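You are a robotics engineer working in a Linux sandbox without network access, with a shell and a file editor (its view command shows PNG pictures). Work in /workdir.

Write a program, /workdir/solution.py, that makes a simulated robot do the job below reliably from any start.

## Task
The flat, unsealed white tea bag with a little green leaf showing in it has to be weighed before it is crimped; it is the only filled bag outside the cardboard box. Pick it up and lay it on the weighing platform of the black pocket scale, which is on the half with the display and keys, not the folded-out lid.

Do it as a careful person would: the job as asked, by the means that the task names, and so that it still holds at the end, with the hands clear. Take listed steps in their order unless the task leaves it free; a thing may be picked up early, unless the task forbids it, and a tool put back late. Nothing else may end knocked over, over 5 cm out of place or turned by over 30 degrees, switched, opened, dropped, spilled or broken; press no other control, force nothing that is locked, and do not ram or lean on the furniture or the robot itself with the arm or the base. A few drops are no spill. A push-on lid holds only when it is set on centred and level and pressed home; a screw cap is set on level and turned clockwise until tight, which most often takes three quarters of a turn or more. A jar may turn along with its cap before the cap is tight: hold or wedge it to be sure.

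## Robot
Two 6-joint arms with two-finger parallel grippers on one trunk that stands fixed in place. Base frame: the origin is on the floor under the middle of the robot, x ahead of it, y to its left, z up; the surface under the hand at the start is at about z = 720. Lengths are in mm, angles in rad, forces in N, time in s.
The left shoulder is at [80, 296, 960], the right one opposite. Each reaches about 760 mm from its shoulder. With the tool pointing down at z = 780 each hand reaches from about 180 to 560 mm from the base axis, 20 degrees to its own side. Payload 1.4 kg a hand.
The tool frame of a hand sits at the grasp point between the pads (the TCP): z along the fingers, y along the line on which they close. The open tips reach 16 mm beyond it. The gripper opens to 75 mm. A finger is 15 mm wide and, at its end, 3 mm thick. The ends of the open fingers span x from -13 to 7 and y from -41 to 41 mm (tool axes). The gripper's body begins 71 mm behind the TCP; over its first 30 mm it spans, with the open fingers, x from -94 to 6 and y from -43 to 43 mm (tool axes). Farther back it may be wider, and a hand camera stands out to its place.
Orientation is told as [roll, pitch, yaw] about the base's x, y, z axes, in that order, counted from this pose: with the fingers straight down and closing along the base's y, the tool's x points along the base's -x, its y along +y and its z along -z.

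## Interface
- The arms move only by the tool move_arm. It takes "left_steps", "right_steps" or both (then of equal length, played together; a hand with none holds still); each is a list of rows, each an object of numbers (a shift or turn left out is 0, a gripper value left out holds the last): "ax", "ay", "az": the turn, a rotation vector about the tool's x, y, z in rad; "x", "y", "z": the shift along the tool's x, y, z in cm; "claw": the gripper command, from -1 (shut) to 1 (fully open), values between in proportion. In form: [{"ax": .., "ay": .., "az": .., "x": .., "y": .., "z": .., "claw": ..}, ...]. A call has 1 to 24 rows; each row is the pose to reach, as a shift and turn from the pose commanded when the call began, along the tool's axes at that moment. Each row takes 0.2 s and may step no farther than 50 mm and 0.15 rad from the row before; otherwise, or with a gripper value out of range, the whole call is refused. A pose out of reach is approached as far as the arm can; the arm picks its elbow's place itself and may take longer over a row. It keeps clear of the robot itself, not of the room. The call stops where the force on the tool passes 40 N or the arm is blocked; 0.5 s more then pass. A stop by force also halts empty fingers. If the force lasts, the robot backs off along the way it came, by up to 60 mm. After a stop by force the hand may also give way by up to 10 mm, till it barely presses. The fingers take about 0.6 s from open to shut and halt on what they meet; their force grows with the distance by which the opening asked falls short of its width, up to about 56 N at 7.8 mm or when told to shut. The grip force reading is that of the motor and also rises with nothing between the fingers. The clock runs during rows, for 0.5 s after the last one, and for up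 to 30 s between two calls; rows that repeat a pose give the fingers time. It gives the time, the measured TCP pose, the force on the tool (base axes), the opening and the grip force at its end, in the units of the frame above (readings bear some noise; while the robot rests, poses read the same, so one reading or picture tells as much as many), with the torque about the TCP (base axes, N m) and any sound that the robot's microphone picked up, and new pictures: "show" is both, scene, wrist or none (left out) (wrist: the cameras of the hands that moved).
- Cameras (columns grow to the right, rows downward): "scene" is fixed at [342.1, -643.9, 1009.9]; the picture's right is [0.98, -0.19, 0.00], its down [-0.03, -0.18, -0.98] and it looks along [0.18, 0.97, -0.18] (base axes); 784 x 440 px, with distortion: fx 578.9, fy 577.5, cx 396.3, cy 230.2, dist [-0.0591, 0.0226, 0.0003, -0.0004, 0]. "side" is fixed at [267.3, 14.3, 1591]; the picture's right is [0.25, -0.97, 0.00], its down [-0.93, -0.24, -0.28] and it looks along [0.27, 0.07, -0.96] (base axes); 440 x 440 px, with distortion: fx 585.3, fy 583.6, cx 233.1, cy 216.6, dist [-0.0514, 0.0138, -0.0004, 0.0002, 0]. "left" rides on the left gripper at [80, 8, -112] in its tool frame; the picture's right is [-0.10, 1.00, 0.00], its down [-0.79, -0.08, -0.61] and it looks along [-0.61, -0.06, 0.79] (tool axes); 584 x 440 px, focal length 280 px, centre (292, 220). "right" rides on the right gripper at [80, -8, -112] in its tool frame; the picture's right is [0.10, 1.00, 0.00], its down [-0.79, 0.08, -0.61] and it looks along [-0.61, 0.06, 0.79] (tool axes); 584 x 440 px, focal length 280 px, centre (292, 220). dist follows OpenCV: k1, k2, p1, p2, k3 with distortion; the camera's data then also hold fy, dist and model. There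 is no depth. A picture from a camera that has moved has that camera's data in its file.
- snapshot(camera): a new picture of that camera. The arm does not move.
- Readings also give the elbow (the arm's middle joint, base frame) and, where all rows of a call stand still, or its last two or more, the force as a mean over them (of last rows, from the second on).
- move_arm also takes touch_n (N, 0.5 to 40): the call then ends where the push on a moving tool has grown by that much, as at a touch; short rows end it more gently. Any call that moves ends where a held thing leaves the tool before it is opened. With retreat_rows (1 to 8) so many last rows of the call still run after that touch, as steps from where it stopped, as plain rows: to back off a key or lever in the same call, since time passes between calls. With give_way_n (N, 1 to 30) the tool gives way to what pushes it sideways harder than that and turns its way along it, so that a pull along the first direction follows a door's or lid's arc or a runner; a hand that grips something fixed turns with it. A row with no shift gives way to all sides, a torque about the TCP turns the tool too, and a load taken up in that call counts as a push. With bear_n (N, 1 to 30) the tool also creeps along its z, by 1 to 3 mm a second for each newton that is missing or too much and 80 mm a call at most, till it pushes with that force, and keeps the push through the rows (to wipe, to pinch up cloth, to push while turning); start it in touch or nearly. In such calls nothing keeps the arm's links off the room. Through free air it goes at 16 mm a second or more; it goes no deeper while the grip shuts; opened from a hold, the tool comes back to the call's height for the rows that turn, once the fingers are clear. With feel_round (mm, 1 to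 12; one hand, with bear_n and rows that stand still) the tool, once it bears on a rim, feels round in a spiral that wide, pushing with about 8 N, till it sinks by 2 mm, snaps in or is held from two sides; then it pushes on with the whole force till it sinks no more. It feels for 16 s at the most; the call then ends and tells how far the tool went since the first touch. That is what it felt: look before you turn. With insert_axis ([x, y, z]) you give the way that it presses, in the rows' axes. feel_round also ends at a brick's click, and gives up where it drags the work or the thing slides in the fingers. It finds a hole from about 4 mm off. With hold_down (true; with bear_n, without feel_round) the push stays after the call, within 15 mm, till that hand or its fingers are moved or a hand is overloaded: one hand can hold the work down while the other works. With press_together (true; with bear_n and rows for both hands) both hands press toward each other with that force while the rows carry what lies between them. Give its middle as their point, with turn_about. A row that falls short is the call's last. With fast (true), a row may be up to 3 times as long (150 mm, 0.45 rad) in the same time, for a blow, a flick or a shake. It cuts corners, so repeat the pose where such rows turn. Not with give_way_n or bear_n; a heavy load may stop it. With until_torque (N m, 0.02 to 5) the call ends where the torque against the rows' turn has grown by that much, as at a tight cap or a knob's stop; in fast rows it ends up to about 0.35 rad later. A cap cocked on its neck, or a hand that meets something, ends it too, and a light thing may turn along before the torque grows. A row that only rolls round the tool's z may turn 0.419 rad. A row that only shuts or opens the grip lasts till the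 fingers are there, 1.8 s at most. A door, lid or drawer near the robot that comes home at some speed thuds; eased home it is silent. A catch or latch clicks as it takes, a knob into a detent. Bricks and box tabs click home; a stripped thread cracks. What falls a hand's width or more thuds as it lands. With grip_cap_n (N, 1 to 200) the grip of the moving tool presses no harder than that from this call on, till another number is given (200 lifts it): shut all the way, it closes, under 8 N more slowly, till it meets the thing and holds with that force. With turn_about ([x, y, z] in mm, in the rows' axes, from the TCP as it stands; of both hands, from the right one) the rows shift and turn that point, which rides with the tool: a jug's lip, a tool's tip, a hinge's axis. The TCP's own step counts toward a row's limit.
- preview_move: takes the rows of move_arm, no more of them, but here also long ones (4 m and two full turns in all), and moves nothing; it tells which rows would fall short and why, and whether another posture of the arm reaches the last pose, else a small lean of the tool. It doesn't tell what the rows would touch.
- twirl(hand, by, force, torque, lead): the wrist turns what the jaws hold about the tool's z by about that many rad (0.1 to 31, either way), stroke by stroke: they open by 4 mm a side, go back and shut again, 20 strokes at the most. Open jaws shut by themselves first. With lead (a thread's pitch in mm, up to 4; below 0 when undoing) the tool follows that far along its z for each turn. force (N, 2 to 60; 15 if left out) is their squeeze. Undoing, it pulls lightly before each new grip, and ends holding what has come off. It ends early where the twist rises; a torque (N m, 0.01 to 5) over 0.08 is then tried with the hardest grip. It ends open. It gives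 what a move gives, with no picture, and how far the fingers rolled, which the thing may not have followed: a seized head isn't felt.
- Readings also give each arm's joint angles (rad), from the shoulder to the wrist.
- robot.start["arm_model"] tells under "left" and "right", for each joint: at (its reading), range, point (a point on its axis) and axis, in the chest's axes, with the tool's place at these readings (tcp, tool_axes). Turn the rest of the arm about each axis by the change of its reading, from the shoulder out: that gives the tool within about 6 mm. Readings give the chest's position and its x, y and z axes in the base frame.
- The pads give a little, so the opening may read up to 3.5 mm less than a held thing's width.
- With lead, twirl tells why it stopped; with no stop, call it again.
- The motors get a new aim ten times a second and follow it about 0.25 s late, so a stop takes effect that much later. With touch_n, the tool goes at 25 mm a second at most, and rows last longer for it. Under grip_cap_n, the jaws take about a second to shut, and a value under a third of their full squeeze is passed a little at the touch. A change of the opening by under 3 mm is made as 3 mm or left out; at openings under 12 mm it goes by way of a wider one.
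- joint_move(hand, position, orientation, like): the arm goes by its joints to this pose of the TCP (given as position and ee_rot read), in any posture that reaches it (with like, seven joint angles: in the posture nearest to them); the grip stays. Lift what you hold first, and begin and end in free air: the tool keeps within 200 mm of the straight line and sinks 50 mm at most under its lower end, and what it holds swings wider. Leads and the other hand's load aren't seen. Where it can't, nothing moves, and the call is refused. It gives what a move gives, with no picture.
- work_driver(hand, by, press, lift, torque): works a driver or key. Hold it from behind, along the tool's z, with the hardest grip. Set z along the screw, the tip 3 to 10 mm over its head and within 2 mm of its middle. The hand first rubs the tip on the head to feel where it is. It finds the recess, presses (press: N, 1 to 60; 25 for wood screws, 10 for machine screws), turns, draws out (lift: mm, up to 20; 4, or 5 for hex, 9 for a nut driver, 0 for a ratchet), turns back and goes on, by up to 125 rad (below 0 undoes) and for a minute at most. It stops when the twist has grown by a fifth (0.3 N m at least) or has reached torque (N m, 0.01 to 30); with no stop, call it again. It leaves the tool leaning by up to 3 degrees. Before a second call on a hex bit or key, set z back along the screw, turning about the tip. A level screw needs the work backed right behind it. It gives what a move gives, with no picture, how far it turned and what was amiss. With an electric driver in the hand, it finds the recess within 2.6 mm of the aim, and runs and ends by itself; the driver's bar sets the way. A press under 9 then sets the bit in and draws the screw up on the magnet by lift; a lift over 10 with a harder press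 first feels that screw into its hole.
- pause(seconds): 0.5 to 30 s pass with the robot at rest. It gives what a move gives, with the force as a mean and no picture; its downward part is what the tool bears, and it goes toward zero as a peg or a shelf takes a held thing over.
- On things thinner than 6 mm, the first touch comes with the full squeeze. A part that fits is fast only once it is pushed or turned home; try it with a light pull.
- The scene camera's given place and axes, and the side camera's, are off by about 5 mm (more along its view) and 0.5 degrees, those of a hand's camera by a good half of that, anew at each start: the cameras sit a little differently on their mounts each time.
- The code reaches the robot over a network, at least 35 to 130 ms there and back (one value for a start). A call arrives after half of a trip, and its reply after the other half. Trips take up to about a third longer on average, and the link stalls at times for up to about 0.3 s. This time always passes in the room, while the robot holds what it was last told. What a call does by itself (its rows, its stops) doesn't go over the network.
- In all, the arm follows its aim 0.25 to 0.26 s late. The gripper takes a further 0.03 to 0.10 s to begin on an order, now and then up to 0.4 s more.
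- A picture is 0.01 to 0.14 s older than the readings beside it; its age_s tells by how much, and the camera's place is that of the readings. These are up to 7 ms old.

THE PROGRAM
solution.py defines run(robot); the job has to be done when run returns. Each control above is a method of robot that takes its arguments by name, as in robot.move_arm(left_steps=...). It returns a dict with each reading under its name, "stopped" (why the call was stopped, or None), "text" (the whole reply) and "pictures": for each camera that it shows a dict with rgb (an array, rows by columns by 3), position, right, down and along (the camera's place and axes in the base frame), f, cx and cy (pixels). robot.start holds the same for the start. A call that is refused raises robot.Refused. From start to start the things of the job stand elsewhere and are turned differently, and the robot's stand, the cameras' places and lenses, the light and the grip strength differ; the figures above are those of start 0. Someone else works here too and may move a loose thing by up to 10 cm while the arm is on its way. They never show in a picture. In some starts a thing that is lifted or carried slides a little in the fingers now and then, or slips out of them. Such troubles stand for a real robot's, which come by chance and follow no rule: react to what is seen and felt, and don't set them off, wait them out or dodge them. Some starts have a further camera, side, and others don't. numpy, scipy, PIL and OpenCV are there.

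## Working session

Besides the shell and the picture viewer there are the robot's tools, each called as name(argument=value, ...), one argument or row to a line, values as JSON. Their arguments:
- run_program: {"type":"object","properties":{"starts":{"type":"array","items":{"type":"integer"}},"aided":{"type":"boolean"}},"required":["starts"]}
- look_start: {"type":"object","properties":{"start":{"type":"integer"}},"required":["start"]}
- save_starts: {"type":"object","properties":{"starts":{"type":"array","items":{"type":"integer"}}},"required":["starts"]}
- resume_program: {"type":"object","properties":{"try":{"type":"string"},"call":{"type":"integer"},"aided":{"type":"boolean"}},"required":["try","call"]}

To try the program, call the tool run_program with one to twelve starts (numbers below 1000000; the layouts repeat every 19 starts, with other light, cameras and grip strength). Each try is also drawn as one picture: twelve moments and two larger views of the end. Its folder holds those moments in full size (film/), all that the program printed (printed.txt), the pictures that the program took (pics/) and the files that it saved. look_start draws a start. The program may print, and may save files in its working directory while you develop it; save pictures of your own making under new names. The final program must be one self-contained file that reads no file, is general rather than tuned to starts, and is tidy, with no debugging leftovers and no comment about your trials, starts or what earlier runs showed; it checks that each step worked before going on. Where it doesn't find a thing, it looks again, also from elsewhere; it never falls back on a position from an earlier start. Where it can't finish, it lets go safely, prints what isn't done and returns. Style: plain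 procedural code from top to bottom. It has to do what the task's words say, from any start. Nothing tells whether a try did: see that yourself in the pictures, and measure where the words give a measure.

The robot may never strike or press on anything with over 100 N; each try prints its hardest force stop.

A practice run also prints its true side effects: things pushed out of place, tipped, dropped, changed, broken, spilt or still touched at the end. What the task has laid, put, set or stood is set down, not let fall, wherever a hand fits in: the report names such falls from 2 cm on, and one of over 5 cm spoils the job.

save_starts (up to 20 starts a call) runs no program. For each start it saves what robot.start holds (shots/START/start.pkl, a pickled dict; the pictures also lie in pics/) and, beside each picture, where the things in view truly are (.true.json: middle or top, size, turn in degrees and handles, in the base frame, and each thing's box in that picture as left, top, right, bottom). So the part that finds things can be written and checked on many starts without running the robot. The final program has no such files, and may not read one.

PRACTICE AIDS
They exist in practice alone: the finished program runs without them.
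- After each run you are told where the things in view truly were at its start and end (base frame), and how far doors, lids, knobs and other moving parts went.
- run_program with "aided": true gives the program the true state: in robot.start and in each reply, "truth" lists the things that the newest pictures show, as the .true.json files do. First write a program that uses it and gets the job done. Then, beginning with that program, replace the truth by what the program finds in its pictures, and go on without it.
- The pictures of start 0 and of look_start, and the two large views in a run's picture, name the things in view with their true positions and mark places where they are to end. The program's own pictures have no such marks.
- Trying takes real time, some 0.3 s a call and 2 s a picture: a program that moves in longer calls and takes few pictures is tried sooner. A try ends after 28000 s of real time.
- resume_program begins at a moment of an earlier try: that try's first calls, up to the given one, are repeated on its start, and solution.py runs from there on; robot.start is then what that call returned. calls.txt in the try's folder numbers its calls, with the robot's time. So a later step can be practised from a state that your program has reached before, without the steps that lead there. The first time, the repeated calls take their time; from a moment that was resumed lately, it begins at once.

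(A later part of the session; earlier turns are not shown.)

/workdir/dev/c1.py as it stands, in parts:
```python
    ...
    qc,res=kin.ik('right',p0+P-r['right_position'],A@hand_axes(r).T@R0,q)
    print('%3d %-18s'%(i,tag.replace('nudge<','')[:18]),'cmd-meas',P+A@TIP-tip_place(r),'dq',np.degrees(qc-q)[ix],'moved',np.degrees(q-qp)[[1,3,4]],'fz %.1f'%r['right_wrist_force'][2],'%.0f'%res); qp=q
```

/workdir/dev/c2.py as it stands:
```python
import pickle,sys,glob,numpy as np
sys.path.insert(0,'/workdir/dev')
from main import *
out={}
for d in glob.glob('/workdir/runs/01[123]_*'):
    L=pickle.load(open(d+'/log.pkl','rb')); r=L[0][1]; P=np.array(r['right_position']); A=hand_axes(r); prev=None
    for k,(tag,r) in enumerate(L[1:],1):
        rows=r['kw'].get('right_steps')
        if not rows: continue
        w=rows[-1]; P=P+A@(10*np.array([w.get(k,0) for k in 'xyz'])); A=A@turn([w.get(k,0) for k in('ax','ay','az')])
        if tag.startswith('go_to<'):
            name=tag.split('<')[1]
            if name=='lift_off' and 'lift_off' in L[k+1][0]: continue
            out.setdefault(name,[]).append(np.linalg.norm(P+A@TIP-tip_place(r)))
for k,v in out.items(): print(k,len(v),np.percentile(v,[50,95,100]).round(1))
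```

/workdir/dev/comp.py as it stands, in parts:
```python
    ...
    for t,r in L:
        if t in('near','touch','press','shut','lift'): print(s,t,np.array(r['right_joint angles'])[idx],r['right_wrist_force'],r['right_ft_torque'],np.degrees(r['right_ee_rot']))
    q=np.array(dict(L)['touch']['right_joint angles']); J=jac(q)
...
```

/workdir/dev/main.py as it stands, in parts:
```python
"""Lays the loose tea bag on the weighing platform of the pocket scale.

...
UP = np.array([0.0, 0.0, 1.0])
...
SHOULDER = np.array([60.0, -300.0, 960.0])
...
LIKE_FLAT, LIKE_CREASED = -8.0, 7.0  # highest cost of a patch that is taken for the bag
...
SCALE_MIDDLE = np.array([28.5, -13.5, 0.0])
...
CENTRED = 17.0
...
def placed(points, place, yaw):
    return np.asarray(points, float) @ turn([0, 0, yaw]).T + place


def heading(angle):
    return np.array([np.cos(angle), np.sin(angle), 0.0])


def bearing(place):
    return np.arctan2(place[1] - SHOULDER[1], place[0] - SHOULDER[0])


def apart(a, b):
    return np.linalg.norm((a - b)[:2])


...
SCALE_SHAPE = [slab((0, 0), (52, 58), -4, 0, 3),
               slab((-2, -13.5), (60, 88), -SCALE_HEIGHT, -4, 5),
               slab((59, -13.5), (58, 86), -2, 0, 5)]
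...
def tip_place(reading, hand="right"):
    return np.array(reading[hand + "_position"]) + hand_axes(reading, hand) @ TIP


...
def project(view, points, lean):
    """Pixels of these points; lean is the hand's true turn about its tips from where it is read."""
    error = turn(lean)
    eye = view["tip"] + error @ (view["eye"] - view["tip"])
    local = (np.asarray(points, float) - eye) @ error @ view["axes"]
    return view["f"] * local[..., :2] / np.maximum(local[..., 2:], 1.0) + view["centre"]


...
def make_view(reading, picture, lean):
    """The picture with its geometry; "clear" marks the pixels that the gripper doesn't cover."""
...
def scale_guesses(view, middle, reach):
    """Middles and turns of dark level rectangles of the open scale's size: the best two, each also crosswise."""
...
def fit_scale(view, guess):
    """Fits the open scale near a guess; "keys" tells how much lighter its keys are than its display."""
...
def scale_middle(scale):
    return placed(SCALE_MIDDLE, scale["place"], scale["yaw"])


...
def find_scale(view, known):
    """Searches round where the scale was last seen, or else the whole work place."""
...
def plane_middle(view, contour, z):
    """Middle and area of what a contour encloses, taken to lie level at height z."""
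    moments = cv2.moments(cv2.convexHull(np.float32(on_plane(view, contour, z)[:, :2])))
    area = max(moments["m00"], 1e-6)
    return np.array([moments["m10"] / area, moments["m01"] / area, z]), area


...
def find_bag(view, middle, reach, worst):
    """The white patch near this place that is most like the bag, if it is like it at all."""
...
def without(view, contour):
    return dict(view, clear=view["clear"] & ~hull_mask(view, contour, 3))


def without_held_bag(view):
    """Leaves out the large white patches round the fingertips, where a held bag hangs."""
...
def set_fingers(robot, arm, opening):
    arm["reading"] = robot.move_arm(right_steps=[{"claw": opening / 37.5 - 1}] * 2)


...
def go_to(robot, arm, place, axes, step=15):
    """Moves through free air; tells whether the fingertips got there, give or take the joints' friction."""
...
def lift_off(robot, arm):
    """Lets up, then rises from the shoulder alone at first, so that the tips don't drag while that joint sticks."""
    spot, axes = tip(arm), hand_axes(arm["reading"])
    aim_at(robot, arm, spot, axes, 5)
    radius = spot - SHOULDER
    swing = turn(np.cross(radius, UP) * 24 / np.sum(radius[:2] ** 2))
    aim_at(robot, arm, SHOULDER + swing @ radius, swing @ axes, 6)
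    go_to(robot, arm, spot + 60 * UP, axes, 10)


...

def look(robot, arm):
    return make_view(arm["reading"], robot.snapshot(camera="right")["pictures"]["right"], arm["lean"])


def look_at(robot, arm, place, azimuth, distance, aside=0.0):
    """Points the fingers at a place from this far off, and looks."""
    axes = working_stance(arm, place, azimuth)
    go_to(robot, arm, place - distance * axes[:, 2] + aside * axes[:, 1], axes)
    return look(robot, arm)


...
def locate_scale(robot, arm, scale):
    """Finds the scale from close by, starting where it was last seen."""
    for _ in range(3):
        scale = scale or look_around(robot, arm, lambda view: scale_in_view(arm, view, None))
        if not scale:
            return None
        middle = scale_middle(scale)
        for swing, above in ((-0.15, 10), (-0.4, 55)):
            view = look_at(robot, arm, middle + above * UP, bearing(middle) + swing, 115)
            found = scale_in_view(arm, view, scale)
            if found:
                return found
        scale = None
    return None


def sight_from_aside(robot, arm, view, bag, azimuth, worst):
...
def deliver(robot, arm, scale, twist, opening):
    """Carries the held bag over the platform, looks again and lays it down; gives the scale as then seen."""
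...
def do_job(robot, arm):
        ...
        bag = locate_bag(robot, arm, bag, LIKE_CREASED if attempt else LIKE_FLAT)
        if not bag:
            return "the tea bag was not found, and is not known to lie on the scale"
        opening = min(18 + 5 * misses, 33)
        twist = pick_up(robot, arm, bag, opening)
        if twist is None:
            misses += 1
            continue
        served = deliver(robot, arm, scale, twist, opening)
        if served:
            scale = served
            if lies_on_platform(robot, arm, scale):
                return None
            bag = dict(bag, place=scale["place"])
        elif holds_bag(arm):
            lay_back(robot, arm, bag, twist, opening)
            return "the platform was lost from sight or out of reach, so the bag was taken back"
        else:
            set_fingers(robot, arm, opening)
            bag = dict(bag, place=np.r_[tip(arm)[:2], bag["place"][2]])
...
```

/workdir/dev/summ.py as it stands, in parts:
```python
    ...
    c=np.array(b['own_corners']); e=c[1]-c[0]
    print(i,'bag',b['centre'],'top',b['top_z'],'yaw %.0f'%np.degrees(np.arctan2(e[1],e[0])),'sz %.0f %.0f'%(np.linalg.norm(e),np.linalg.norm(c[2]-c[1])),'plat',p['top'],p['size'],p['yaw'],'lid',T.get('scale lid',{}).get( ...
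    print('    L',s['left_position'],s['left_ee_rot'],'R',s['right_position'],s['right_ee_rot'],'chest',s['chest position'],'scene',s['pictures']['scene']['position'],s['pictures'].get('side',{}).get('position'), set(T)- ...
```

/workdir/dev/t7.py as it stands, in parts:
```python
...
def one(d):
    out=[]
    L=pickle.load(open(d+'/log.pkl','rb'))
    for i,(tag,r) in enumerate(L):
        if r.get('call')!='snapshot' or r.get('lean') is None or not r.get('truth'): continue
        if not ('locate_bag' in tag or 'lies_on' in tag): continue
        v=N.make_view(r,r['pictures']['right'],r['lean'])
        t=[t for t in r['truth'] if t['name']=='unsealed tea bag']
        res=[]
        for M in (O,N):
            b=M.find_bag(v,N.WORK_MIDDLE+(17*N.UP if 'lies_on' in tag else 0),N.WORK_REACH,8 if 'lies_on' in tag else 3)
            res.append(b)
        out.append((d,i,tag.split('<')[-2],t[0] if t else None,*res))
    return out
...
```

View /tmp/v.png

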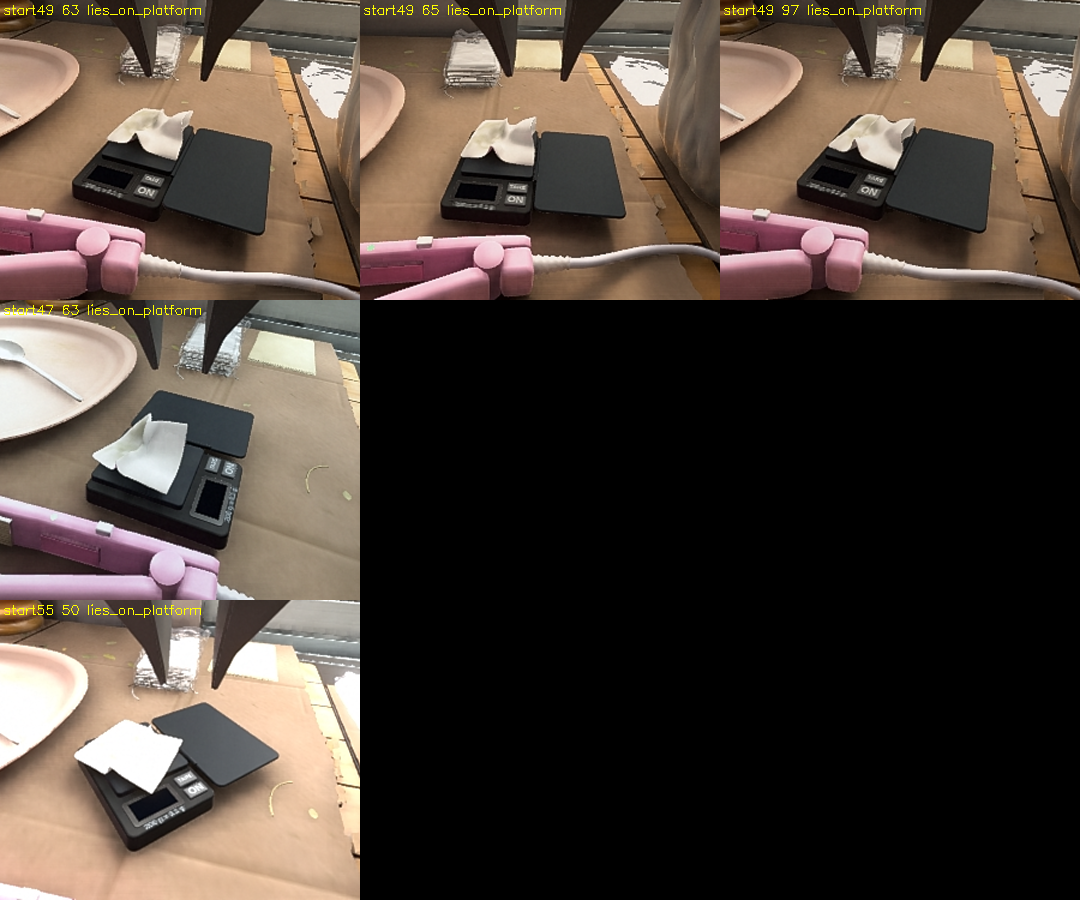

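```bash
cd /workdir; cat > dev/t8.py <<'E'
import pickle,sys,glob,numpy as np
sys.path.insert(0,'/workdir/dev')
from main import *
np.set_printoptions(precision=1,suppress=True,linewidth=200)
for d in sys.argv[1:]:
    L=pickle.load(open(d+'/log.pkl','rb')); known=None
    for i,(tag,r) in enumerate(L):
        if r.get('call')!='snapshot': continue
        v=make_view(r,r['pictures']['right'],r['lean'])
        if 'locate_scale' in tag or tag.startswith('look<deliver') or tag.startswith('look<carry'):
            known=find_scale(without_held_bag(v) if r['right_grip_width']<5 else v,known) or known
        if 'lies_on' in tag:
            bag=find_bag(v,known['place']+3*UP,60,LIKE_CREASED)
            w=without(v,bag['contour']) if bag else v
            found=find_scale(w,known)
            f0=fit_scale(w,dict(known,lean=v['lean']))
            print(d[5:],i,'bag',bag and round(bag['cost'],1),'scale',found and (round(found['fit'],2),round(found['keys'],2)),'direct',f0 and (round(f0['fit'],2),round(f0['keys'],2)), 'off',found and bag and plane_middle(dict(v,lean=found['lean']),bag['contour'],found['place'][2]+4)[0]-found['place'])
E
python dev/t8.py runs/015_start49 runs/016_start52 runs/011_start4; sed -i "s/^            out.setdefault(name,\[\]).append(\(.*\))$/            e=\1; out.setdefault(name,[]).append(e)\n            if name=='look_at' and e>12: print(d,k,tag,(P+A@TIP-tip_place(r)).round(),np.degrees(r['right_joint angles']).round())/" dev/c2.py; python dev/c2.py | head -3
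```

```text
015_start49 63 bag -3.3 scale None direct (np.float64(0.61), np.float64(0.15)) off None
015_start49 65 bag -3.7 scale None direct (np.float64(0.6), np.float64(0.23)) off None
015_start49 97 bag -2.7 scale (np.float64(0.84), np.float64(2.1)) direct (np.float64(0.6), np.float64(0.15)) off [-0.8 -2.3  4. ]
016_start52 45 bag -6.8 scale (np.float64(0.68), np.float64(1.74)) direct None off [144.9  50.4   4. ]
016_start52 47 bag -5.2 scale (np.float64(0.99), np.float64(2.1)) direct (np.float64(0.51), np.float64(0.44)) off [ 1.9 -5.1  4. ]
011_start4 39 bag -1.8 scale None direct None off None
011_start4 41 bag -5.2 scale (np.float64(1.0), np.float64(2.01)) direct None off [ 0.1 -4.3  4. ]
/workdir/runs/013_start100 40 go_to<look_at<lies_on_platform<do_job [ 9.  2. 17.] [ 26.  48.   0.  84.   5. 100.   8.]
/workdir/runs/012_start19 41 go_to<look_at<lies_on_platform<do_job [10.  8. 14.] [28. 43.  0. 81. 25. 98.  9.]
/workdir/runs/011_start4 38 go_to<look_at<lies_on_platform<do_job [ 4.  3. 13.] [22. 46.  0. 71. 31. 97.  8.]
```

```bash
cd /workdir; cat > dev/t9.py <<'E'
import pickle,sys,glob,numpy as np,cv2
sys.path.insert(0,'/workdir/dev')
from main import *
np.set_printoptions(precision=1,suppress=True,linewidth=200)
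ims=[]
for d,I in (('runs/015_start49',63),('runs/016_start52',45),('runs/011_start4',39)):
    L=pickle.load(open(d+'/log.pkl','rb')); known=None
    for i,(tag,r) in enumerate(L[:I+1]):
        if r.get('call')!='snapshot': continue
        v=make_view(r,r['pictures']['right'],r['lean'])
        if 'locate_scale' in tag or tag.startswith('look<deliver') or tag.startswith('look<carry'):
            k=find_scale(without_held_bag(v) if r['right_grip_width']<5 else v,known); known=k or known
            print(i,tag[:20],k and (k['place'],round(np.degrees(k['yaw'])),np.degrees(k['lean']),round(k['fit'],2)),np.degrees(v['lean']))
    bag=find_bag(v,known['place']+3*UP,60,LIKE_CREASED); w=without(v,bag['contour'])
    im=r['pictures']['right']['rgb'][...,::-1].copy(); im[~w['clear']]//=2
    def draw(f,col):
        for part in SCALE_SHAPE: cv2.polylines(im,[cv2.convexHull(np.int32(project(v,placed(part,f['place'],f['yaw']),f['lean'])))],True,col,1)
    draw(dict(known,lean=v['lean']),(0,255,0))
    for c,y in scale_guesses(w,scale_middle(known),150):
        for t in (y,y+np.pi):
            f=fit_scale(w,dict(place=placed(-SCALE_MIDDLE,c,t),yaw=t,lean=v['lean'])); print('  guess',c,round(np.degrees(t)),f and (f['place'],round(np.degrees(f['yaw'])),round(f['fit'],2),round(f['keys'],2)))
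        cv2.circle(im,tuple(map(int,project(v,c,v['lean']))),4,(0,0,255),1)
    ims.append(im[::-1,::-1])
cv2.imwrite('/tmp/v.png',np.hstack(ims))
E
python dev/t9.py | sed 's/np.float64//g; s/array//g'
```

```text
4 look<look_around<loc (([ 628.4, -114.9,  739.3]), 265, ([ 0.3, -0. ,  0. ]), (0.86)) [0. 0. 0.]
6 look<look_at<locate_ (([ 629.3, -118. ,  736.2]), 264, ([ 1. , -0.7,  0. ]), (0.86)) [0. 0. 0.]
50 look<deliver<do_job (([ 629.6, -119.2,  738.7]), 264, ([ 1. , -1.1,  0. ]), (0.76)) [ 0.1 -1.7  0. ]
  guess [ 600.3 -145.2  738.7] 90 None
  guess [ 600.3 -145.2  738.7] 270 (([ 621.9, -110.6,  742.1]), 265, (0.62), (0.15))
  guess [ 611.3 -130.2  738.7] 0 None
  guess [ 611.3 -130.2  738.7] 180 (([ 650.2, -132.1,  731.9]), 181, (0.53), (nan))
  guess [ 592.3 -293.8  738.7] 80 None
  guess [ 592.3 -293.8  738.7] 260 None
  guess [ 609.4 -283.6  738.7] 170 None
  guess [ 609.4 -283.6  738.7] 350 None
4 look<look_around<loo (([652.3, -99.4, 749.1]), 190, ([-1.3,  3. ,  0. ]), (1.0)) [0. 0. 0.]
6 look<look_at<locate_ (([ 653.5, -112.2,  752.4]), 191, ([-0.7,  3.3,  0. ]), (1.0)) [0. 0. 0.]
27 look<deliver<do_job (([ 666.6, -116.1,  751.9]), 193, ([-2.3,  1.6, -0.6]), (0.9)) [-3.4  2.  -0.6]
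29 look<look_at<locate_ (([ 651.8, -110.4,  755.3]), 190, ([-1. ,  3.7, -0.3]), (1.0)) [-2.9  2.8 -0.3]
31 look<deliver<do_job (([ 663.2, -114.6,  754.3]), 191, ([-1.2,  3.2, -0.4]), (0.97)) [-1.3  3.6 -0.4]
  guess [ 543.6 -120.9  754.3] 0 None
  guess [ 543.6 -120.9  754.3] 180 (([ 601.3, -127.8,  739.2]), 190, (0.56), (1.24))
  guess [ 559.6 -135.9  754.3] 90 None
  guess [ 559.6 -135.9  754.3] 270 None
  guess [777.6 -81.9 754.3] 0 None
  guess [777.6 -81.9 754.3] 180 None
  guess [693.6 -81.9 754.3] 0 None
  guess [693.6 -81.9 754.3] 180 None
4 look<look_around<loc (([682.1, -66.6, 745.2]), 208, ([0.8, 1.5, 0. ]), (0.78)) [0. 0. 0.]
6 look<look_at<locate_ (([666.1, -90.8, 754.5]), 210, ([-0.7,  4.5,  0. ]), (0.99)) [0. 0. 0.]
25 look<carry<do_job (([674.3, -93.8, 756.2]), 211, ([-0.6,  4. ,  0. ]), (0.98)) [-4.5  2.5  0. ]
  guess [495.8 -96.6 756.2] 170 None
  guess [495.8 -96.6 756.2] 350 None
  guess [ 510.2 -118.5  756.2] 80 None
  guess [ 510.2 -118.5  756.2] 260 (([521.4, -91.4, 760.9]), 260, (0.56), (nan))
  guess [693.4  17.  756.2] 40 None
  guess [693.4  17.  756.2] 220 None
  guess [ 706.4 -232.3  756.2] 80 None
  guess [ 706.4 -232.3  756.2] 260 None
```

View /tmp/v.png

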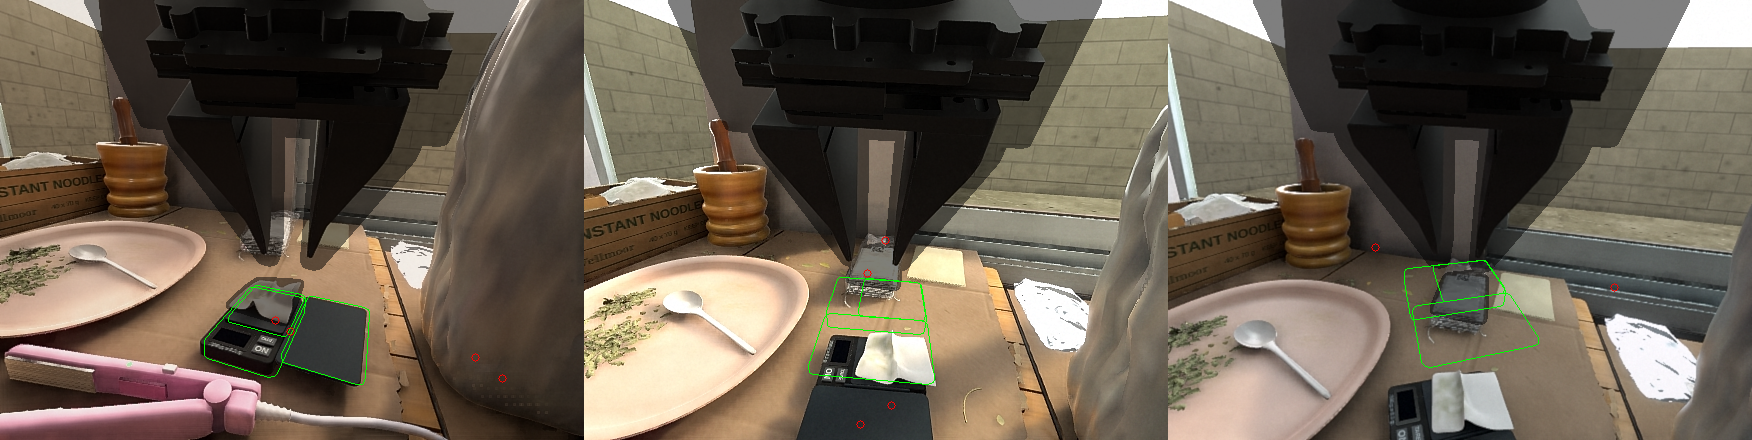

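```bash
cd /workdir; python - <<'E'
import pickle,sys,numpy as np,cv2
sys.path.insert(0,'dev')
from main import *
np.set_printoptions(precision=1,suppress=True,linewidth=200)
rows=[]
for d,I in (('runs/016_start52',(29,45,47)),('runs/011_start4',(6,39,41))):
    L=pickle.load(open(d+'/log.pkl','rb')); ims=[]
    for i in range(I[1]-4,I[1]+3): r=L[i][1]; print(i,L[i][0][:25],r['clock'],tip_place(r),np.degrees(r['right_ee_rot']),np.degrees(r['right_joint angles']),r['right_wrist_force'],len(r['kw'].get('right_steps',[])),r['pictures'].get('right',{}).get('position'))
    for i in I:
        r=L[i][1]; v=make_view(r,r['pictures']['right'],r['lean']); im=r['pictures']['right']['rgb'][...,::-1].copy()
        for t in r['truth']:
            if t['name'] in('plastic plate','pocket scale','unsealed tea bag','filter bag pack'): cv2.circle(im,tuple(map(int,project(v,t['centre'],np.zeros(3)))),6,(0,0,255),2)
        im=im[::-1,::-1].copy(); cv2.putText(im,'%d %s %s age %s'%(i,v['eye'],np.degrees(r['right_ee_rot']),r['pictures']['right'].get('age_s')),(3,14),0,0.5,(0,0,255),1); ims.append(cv2.resize(im,None,fx=0.9,fy=0.9))
    rows.append(np.hstack(ims))
cv2.imwrite('/tmp/v.png',np.vstack(rows))
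E
ls runs/016_start52/pics | head -40; grep -n snapshot runs/016_start52/calls.txt | tail -3;  tail -8 runs/016_start52/calls.txt | cut -c1-150
```

```text
41 go_to<lift_off<lay_down<d 83.9 [ 668.2 -111.7  755.1] [  0.2 -36.6  20. ] [16.8 74.5  0.  38.5 30.5 87.9 -2.6] [1.0, 1.2, 0.4] 6 None
42 go_to<lift_off<lay_down<d 86.0 [ 669.8 -111.4  765.8] [  0.2 -37.2  20. ] [16.8 73.4  0.  38.4 31.1 87.9 -2.6] [2.2, 0.6, -1.9] 7 None
43 go_to<lift_off<lay_down<d 87.9 [ 667.9 -111.6  821.1] [  0.2 -36.9  20. ] [16.8 71.1  0.  30.3 41.7 87.9 -2.6] [-13.9, -3.4, -0.7] 6 None
44 go_to<look_at<lies_on_pla 90.6 [ 570.1 -118.7  846.9] [  0.4 -33.8  10. ] [20.6 42.3  0.  77.1 27.2 95.5  8.9] [7.6, 2.1, 0.9] 10 None
45 look<look_at<lies_on_plat 90.6 [ 570.1 -118.7  846.9] [  0.4 -33.8  10. ] [20.6 42.3  0.  77.1 27.2 95.5  8.9] [7.6, 2.1, 0.9] 0 [ 440.2 -150.2  911.7]
46 go_to<look_at<lies_on_pla 93.9 [ 550.7 -103.3  858.8] [ -0.7 -33.5  -3.6] [ 25.2  41.1   0.   75.6  33.4 106.1  24.7] [0.3, 0.2, -2.2] 6 None
47 look<look_at<lies_on_plat 93.9 [ 550.7 -103.3  858.8] [ -0.7 -33.5  -3.6] [ 25.2  41.1   0.   75.6  33.4 106.1  24.7] [0.3, 0.2, -2.2] 0 [ 416.8 -101.3  923.7]
35 go_to<lift_off<lay_down<d 68.0 [682.8 -92.6 759.9] [ -1.8 -40.9  27.7] [17.7 76.4  0.  35.6 27.3 85.2 -7.6] [10.8, 2.7, 0.5] 6 None
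36 go_to<lift_off<lay_down<d 70.0 [686.5 -91.4 775.3] [ -2.  -41.8  27.9] [17.7 75.3  0.  34.7 28.3 85.2 -7.7] [5.9, 0.9, -1.1] 7 None
37 go_to<lift_off<lay_down<d 71.8 [682.3 -92.4 826.5] [ -2.  -41.5  27.9] [17.7 72.1  0.  29.4 37.2 85.2 -7.7] [-23.1, -8.3, -0.9] 6 None
38 go_to<look_at<lies_on_pla 74.5 [ 574.8 -110.4  838.4] [ -1.9 -32.1  12. ] [21.8 46.4  0.  71.1 31.  97.1  8.4] [12.7, 4.0, -1.2] 10 None
39 look<look_at<lies_on_plat 74.5 [ 574.8 -110.4  838.4] [ -1.9 -32.1  12. ] [21.8 46.4  0.  71.1 31.  97.1  8.4] [12.7, 4.0, -1.2] 0 [ 447.4 -140.6  907. ]
40 go_to<look_at<lies_on_pla 77.8 [559.6 -91.3 858.6] [ -1.9 -35.   -2.4] [ 26.5  43.6   0.   71.9  33.8 107.9  24.7] [3.5, 1.5, -1.5] 6 None
41 look<look_at<lies_on_plat 77.8 [559.6 -91.3 858.6] [ -1.9 -35.   -2.4] [ 26.5  43.6   0.   71.9  33.8 107.9  24.7] [3.5, 1.5, -1.5] 0 [424.2 -88.9 920.3]
000_left.json
000_left.png
000_right.json
000_right.png
000_scene.json
000_scene.png
000_side.json
000_side.png
005_right.json
005_right.png
007_right.json
007_right.png
010_right.json
010_right.png
012_right.json
012_right.png
015_right.json
015_right.png
017_right.json
017_right.png
034_right.json
034_right.png
036_right.json
036_right.png
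039_right.json
039_right.png
057_right.json
057_right.png
060_right.json
060_right.png
31:31 62.1 s snapshot
45:45 90.7 s snapshot
47:47 94.0 s snapshot
41 83.9 s move_arm
42 86.0 s move_arm
43 87.9 s move_arm
44 90.6 s move_arm
45 90.7 s snapshot
46 93.9 s move_arm
47 94.0 s snapshot
48 98.8 s move_arm
```

View /tmp/v.png

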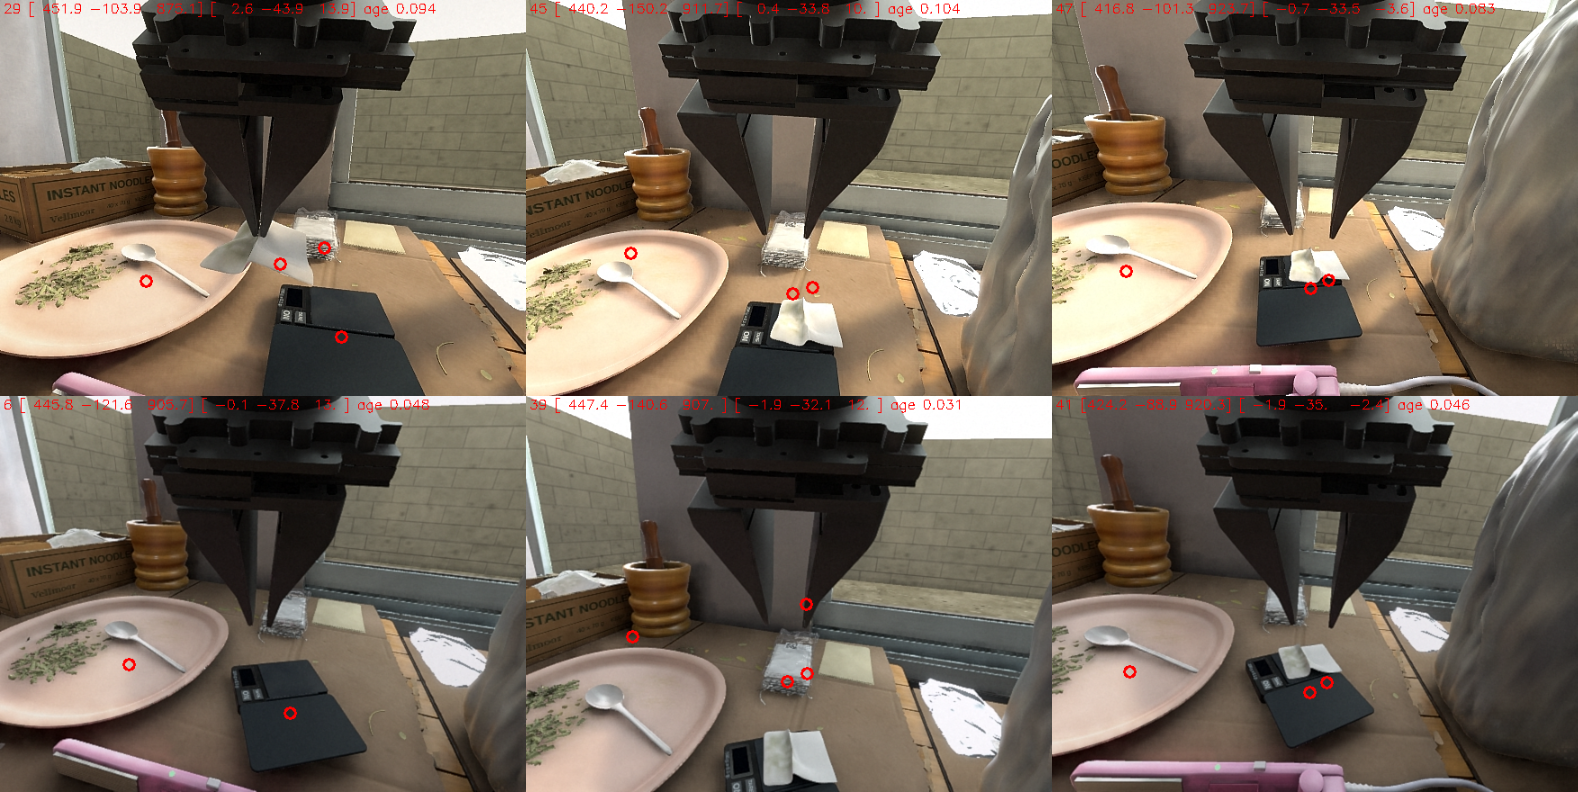

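```bash
cd /workdir; cat dev/main.py > solution.py; cat >> solution.py <<'E'

def run(robot):
    np.set_printoptions(precision=1, suppress=True, linewidth=200)
    ims = []
    for k in range(5):
        r = robot.snapshot(camera="right"); p = r["pictures"]["right"]
        print(k, r.get("clock"), r.get("right_position"), r.get("right_joint angles"), r.get("right_wrist_force"), p["position"], p["along"], p["age_s"])
        ims.append(p["rgb"][::-1, ::-1, ::-1])
        if k >= 2:
            r = robot.pause(seconds=0.5); print("pause", r["clock"], r["right_position"], r["right_joint angles"], r["right_wrist_force"])
    cv2.imwrite("series.png", cv2.resize(np.hstack(ims), None, fx=0.6, fy=0.6))
E
```

```text
(no output)
```

resume_program(
  try="016_start52",
  call=44,
  aided=true,
)

```text
start 52: the program ran to its end; ended at 95 s after 8 calls; force stops 0; side effects: none; picture: runs/017_start52/film.png
truly, at the start (base frame, mm): unsealed tea bag middle [499.0, 113.0, 725.0], its own corners [[521.0, 153.0, 726.0], [467.0, 146.0, 726.0], [477.0, 76.0, 725.0], [531.0, 84.0, 725.0]], 100% lying open; scale platform top [657.0, -120.0, 740.0], turned -171.0 degrees; dried leaf middle [486.0, 38.0, 724.0], turned 8.0 degrees; dried leaf middle [474.0, 26.0, 724.0], turned 45.0 degrees; crimping iron jaw middle [501.0, -43.0, 735.0], turned to 16.0 degrees (shut 16.0, open 0.0); mini crimping iron middle [532.0, -62.0, 735.0], turned 93.0 degrees; dried leaf middle [552.0, 294.0, 724.0], turned -15.0 degrees; leaf sack middle [627.0, -357.0, 908.0], turned -90.0 degrees; scale lid middle [597.0, -116.0, 739.0], turned to 180.0 degrees (shut 0.0, open 180.0); scale tare key middle [634.0, -85.0, 737.0], slid to -0.0 (shut 0.0, open 2.0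); scale power key middle [633.0, -74.0, 737.0], slid to -0.0 (shut 0.0, open 2.0); dried leaf middle [621.0, 354.0, 724.0], turned -28.0 degrees; plastic plate middle [665.0, 110.0, 734.0], turned -90.0 degrees; pocket scale middle [657.0, -106.0, 732.0], turned -171.0 degrees; plastic spoon middle [669.0, 76.0, 730.0], turned 71.0 degrees; crimping iron cord middle [552.0, -490.0, 729.0]
truly, at the end (base frame, mm): unsealed tea bag middle [660.0, -126.0, 743.0], its own corners [[685.0, -95.0, 741.0], [632.0, -96.0, 743.0], [639.0, -160.0, 742.0], [692.0, -147.0, 741.0]], 88% lying open; scale platform top [657.0, -120.0, 740.0], turned -171.0 degrees; crimping iron switch middle [539.0, -81.0, 747.0], slid to 7.0 (shut 0.0, open 7.0); scale lid middle [597.0, -116.0, 739.0], turned to 180.0 degrees (shut 0.0, open 180.0); mini crimping iron middle [532.0, -62.0, 735.0], turned 93.0 degrees; scale tare key middle [634.0, -85.0, 737.0], slid to -0.0 (shut 0.0, open 2.0); scale power key middle [633.0, -74.0, 737.0], slid to -0.0 (shut 0.0, open 2.0); pocket scale middle [657.0, -106.0, 732.0], turned -171.0 degrees; crimping iron jaw middle [501.0, -43.0, 735.0], turned to 16.0 degrees (shut 16.0, open 0.0); dry stalk middle [647.0, -191.0, 724.0], turned -90.0 degrees; dried leaf middle [639.0, -209.0, 724.0], turned 10.0 degrees; dried leaf middle [474.0, 26.0, 724.0], turned 45.0 degrees; dried leaf middle [486.0, 38.0, 724.0], turned 8.0 degrees; leaf sack middle [627.0, -357.0, 908.0], turned -90.0 degrees; plastic spoon middle [669.0, 76.0, 730.0], turned 71.0 degrees; plastic plate middle [665.0, 110.0, 734.0], turned -90.0 degrees
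truly, parts that move: crimping iron jaw turns from 16 (shut) to 0 (open) degrees: 16 at the start, 16 to 16 on the way, 16 at the end; scale lid turns from 0 (shut) to 180 (open) degrees: 180 at the start, 180 to 180 on the way, 180 at the end; scale tare key slides from 0 (shut) to 2 (open) mm: -0 at the start, -0 to -0 on the way, -0 at the end; scale power key slides from 0 (shut) to 2 (open) mm: -0 at the start, -0 to -0 on the way, -0 at the end; crimping iron switch slides from 0 (shut) to 7 (open) mm: 7 at the start, 7 to 7 on the way, 7 at the end
0 None None None None [ 440.4 -150.3  911.4] [ 0.9  0.2 -0.3] 0.104
1 None None None None [ 440.2 -150.4  911.3] [ 0.9  0.2 -0.3] 0.087
2 None None None None [ 440.1 -150.4  911.2] [ 0.9  0.2 -0.3] 0.104
pause 92.2 [563.8, -120.3, 861.2] [0.36, 0.738, 0.0, 1.351, 0.476, 1.667, 0.155] [7.3, 2.7, 0.7]
3 None None None None [ 437.9 -150.8  909.7] [ 0.9  0.2 -0.3] 0.1
pause 93.7 [563.7, -120.2, 861.1] [0.36, 0.738, 0.0, 1.351, 0.476, 1.667, 0.155] [6.2, 2.4, 1.1]
4 None None None None [ 437.8 -150.8  909.7] [ 0.9  0.2 -0.3] 0.083
pause 95.0 [563.6, -120.2, 861.1] [0.361, 0.738, 0.0, 1.351, 0.476, 1.667, 0.155] [6.4, 2.2, -1.1]
```

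View /workdir/runs/017_start52/series.png

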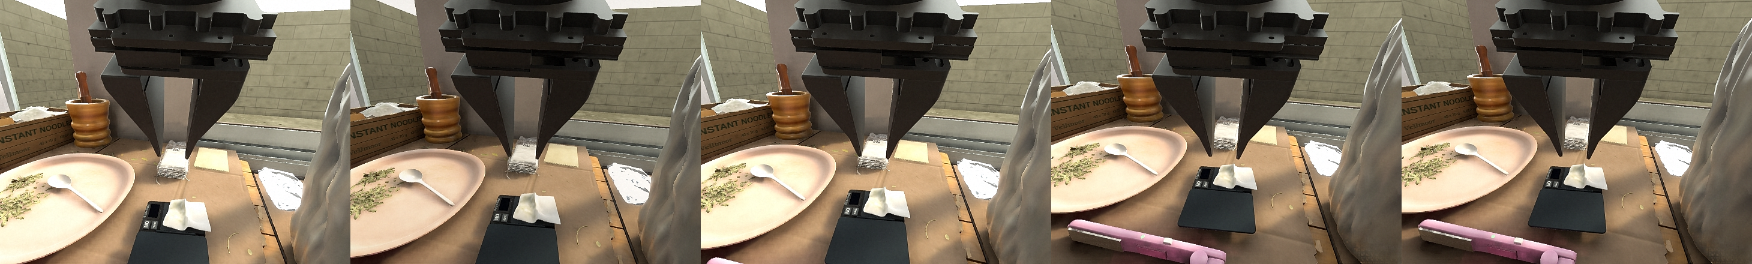

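```bash
cd /workdir; ls runs/017_start52 runs/017_start52/film; python - <<'E'
import pickle,glob,numpy as np
rows=[]
for d in glob.glob('runs/01[1-6]_*'):
    L=pickle.load(open(d+'/log.pkl','rb'))
    for tag,r in L:
        if r.get('call')=='move_arm' and 'touch' not in tag and 'press' not in tag and 'set_f' not in tag:
            rows.append((np.degrees(r['right_joint angles'][3]),np.linalg.norm(r['right_wrist_force'])))
R=np.array(rows)
for a,b in ((0,25),(25,29),(29,31),(31,33),(33,36),(36,40),(40,50),(50,70),(70,130)):
    S=R[(R[:,0]>=a)&(R[:,0]<b),1]
    if len(S): print(a,b,len(S),np.percentile(S,[50,90,100]).round(1))
print(L[0][1]['arm_model']['right'])
E
```

```text
runs/017_start52:
calls.txt
film
film.png
pics
printed.txt
series.png
solution.py

runs/017_start52/film:
00_0s.png
01_8s.png
02_25s.png
03_30s.png
04_36s.png
05_45s.png
06_62s.png
07_68s.png
08_74s.png
09_82s.png
10_94s.png
11_95s.png
0 25 7 [2.7 4.8 4.9]
25 29 15 [3.9 8.1 8.9]
29 31 20 [ 5.9 14.3 24.6]
31 33 25 [ 3.   6.7 12.5]
33 36 57 [ 4.3  9.1 17.5]
36 40 88 [ 4.1  8.2 13.7]
40 50 176 [ 7.7 10.1 15.7]
50 70 122 [ 6.5  8.5 14.4]
70 130 370 [ 3.9  6.4 13.4]
{'at': [0.55659, 0.29304, 0.0, 1.50482, 1.33762, 1.56382, 0.5524], 'range': [[-2.58309, 3.01942], [-1.53589, 2.05949], [0.0, 0.0], [0.03491, 3.05433], [-1.53589, 1.53589], [0.03491, 3.10669], [-2.05949, 2.05949]], 'point': [[60.0, -300.0, -40.9], [77.0, -289.4, 0.0], [77.0, -289.4, 0.0], [141.7, -249.1, 252.7], [355.9, -115.9, 256.0], [389.8, -94.8, 182.3], [356.3, -115.3, 146.7]], 'axis': [[0.0, 0.0, 1.0], [-0.5283, 0.8491, 0.0], [0.0, 0.0, 0.0], [-0.5283, 0.8491, 0.0], [-0.5283, 0.8491, 0.0], [-0.849, -0.5283, -0.006], [0.0014, 0.0091, -1.0]], 'slides': [False, False, False, False, False, False, False], 'tcp': [312.5, -114.3, 15.7], 'tool_axes':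 [[-1.0, -0.0043, -0.0015], [-0.0043, 1.0, 0.0091], [0.0014, 0.0091, -1.0]]}
```

```bash
cd /workdir; cat > dev/c3.py <<'E'
import pickle,glob,sys,numpy as np
out={}
for d in sum([glob.glob('runs/%s_*'%k) for k in sys.argv[1:]],[]):
    L=pickle.load(open(d+'/log.pkl','rb'))
    for k,(tag,r) in enumerate(L):
        if r.get('call')=='move_arm' and 'set_f' not in tag:
            name='<'.join([t for t in tag.split('<') if t not in('go_to','aim_at')][:2])
            if name.startswith('lift_off'): name+=' end' if 'lift_off' not in L[k+1][0] else ''
            out.setdefault(name,[]).append((np.degrees(r['right_joint angles'][3]),np.linalg.norm(r['right_wrist_force']),np.degrees(r['right_joint angles'][4])))
for k,v in out.items(): v=np.array(v); print('%-28s'%k,len(v),'elbow',np.percentile(v[:,0],[0,10,50]).round(),'force',np.percentile(v[:,1],[50,100]).round())
E
python dev/c3.py 011 012 013
```

```text
park_left<do_job             24 elbow [81. 83. 87.] force [1. 2.]
look_around<locate_scale     24 elbow [72. 73. 74.] force [6. 6.]
look_at<locate_scale         24 elbow [73. 73. 77.] force [3. 7.]
look_around<locate_bag       24 elbow [73. 73. 74.] force [ 2. 10.]
look_at<locate_bag           48 elbow [65. 65. 71.] force [ 6. 10.]
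pick_up<do_job               24 elbow [41. 45. 48.] force [ 8. 12.]
touch_down<pick_up           116 elbow [39. 42. 46.] force [ 5. 15.]
press<pick_up                24 elbow [22. 32. 37.] force [10. 16.]
lift_off<pick_up             48 elbow [19. 31. 37.] force [ 4. 14.]
lift_off<pick_up end         24 elbow [19. 28. 33.] force [3. 9.]
carry<do_job                 24 elbow [40. 40. 45.] force [ 8. 14.]
lay_down<do_job              24 elbow [42. 42. 45.] force [ 5. 13.]
touch_down<lay_down          132 elbow [39. 43. 45.] force [ 4. 16.]
press<lay_down               24 elbow [32. 34. 39.] force [ 9. 17.]
lift_off<lay_down            48 elbow [30. 34. 39.] force [ 5. 12.]
lift_off<lay_down end        24 elbow [24. 27. 33.] force [ 3. 25.]
look_at<lies_on_platform     25 elbow [71. 73. 80.] force [ 6. 13.]
                             24 elbow [73. 73. 74.] force [2. 5.]
```

```bash
cd /workdir; python - <<'E'
import pickle,glob,sys,numpy as np
sys.path.insert(0,'dev')
from main import *
np.set_printoptions(precision=0,suppress=True,linewidth=200)
for d in sorted(glob.glob('runs/01[1236]_*')):
    L=pickle.load(open(d+'/log.pkl','rb'))
    k=[i for i,(t,r) in enumerate(L) if 'press<pick' in t][0]
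    a,b,c=L[k-1][1],L[k][1],L[k+1][1]; out=heading(bearing(tip_place(a)))
    e=[np.degrees(x['right_joint angles'][3]) for x in (a,b,c,L[k+3][1],L[k+4][1])]
    if min(e)<31: print(d[5:],np.array(e),'pitch',np.degrees([a['right_ee_rot'][1],b['right_ee_rot'][1]]),'out %.0f dz %.0f r %.0f'%((tip_place(b)-tip_place(a))@out,(tip_place(b)-tip_place(a))[2],apart(tip_place(a),SHOULDER)),c['right_grip_width'])
E
```

```text
011_start15 [48. 37. 36. 36. 30.] pitch [-38. -35.] out -0 dz -2 r 623 1.8
011_start18 [45. 32. 31. 30. 23.] pitch [-36. -33.] out -0 dz -2 r 617 1.6
012_start19 [39. 22. 21. 19. 19.] pitch [-43. -41.] out 3 dz -1 r 645 1.3
012_start21 [47. 33. 32. 32. 28.] pitch [-38. -34.] out -0 dz -3 r 623 1.6
012_start25 [48. 36. 35. 34. 30.] pitch [-37. -34.] out -1 dz -3 r 621 1.6
012_start26 [45. 36. 35. 35. 31.] pitch [-45. -43.] out 0 dz -3 r 652 1.5
012_start41 [42. 30. 31. 32. 29.] pitch [-44. -42.] out 3 dz -1 r 646 1.6
013_start100 [41. 31. 30. 30. 28.] pitch [-46. -45.] out 1 dz -1 r 657 1.6
016_start55 [48. 37. 37. 38. 29.] pitch [-37. -34.] out -0 dz -3 r 621 1.6
```

```bash
cd /workdir; python - <<'E'
s=open('dev/main.py').read()
def rep(a,b):
    global s
    assert s.count(a)==1,a
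    s=s.replace(a,b)
rep('''    go_to(robot, arm, spot + 60 * UP, axes, 10)
''','''    go_to(robot, arm, spot + 60 * UP - 22 * heading(bearing(spot)), axes, 10)
''')
rep('''def look(robot, arm):
''','''def look(robot, arm):
    """Lets the soft arm settle, and takes a picture."""
    arm["reading"] = robot.pause(seconds=0.5)
''')
rep('''    middle = scale_middle(scale)
    for swing, distance in ((-0.15, 115), (-0.4, 140)):
        view = look_at(robot, arm, middle, bearing(middle) + swing, distance)
        bag = find_bag(view, scale["place"] + 3 * UP, 60, LIKE_CREASED)
        found = bag and find_scale(without(view, bag["contour"]), scale)
        if found:
            centre, _ = plane_middle(dict(view, lean=found["lean"]), bag["contour"], found["place"][2] + 4)
            return apart(centre, found["place"]) < CENTRED
    return False
''','''    middle, centred = scale_middle(scale), False
    for swing, distance in ((-0.15, 115), (-0.4, 140), (0.1, 100)):
        view = look_at(robot, arm, middle, bearing(middle) + swing, distance)
        bag = find_bag(view, scale["place"] + 3 * UP, 60, LIKE_CREASED)
        if not bag:
            continue
        found = find_scale(without(view, bag["contour"]), scale)
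        platform = found or scale
        centre, _ = plane_middle(dict(view, lean=platform["lean"]), bag["contour"], platform["place"][2] + 4)
        centred = apart(centre, platform["place"]) < CENTRED
        if found:
            break
    return centred
''')
rep('''        served = deliver(robot, arm, scale, twist, opening)
        if served:
            scale = served
''','''        reached = deliver(robot, arm, scale, twist, opening)
        if reached:
            scale = reached
''')
open('dev/main.py','w').write(s)
E
cat dev/main.py dev/dbg.py > solution.py; python -c "import solution"
```

```text
(no output)
```

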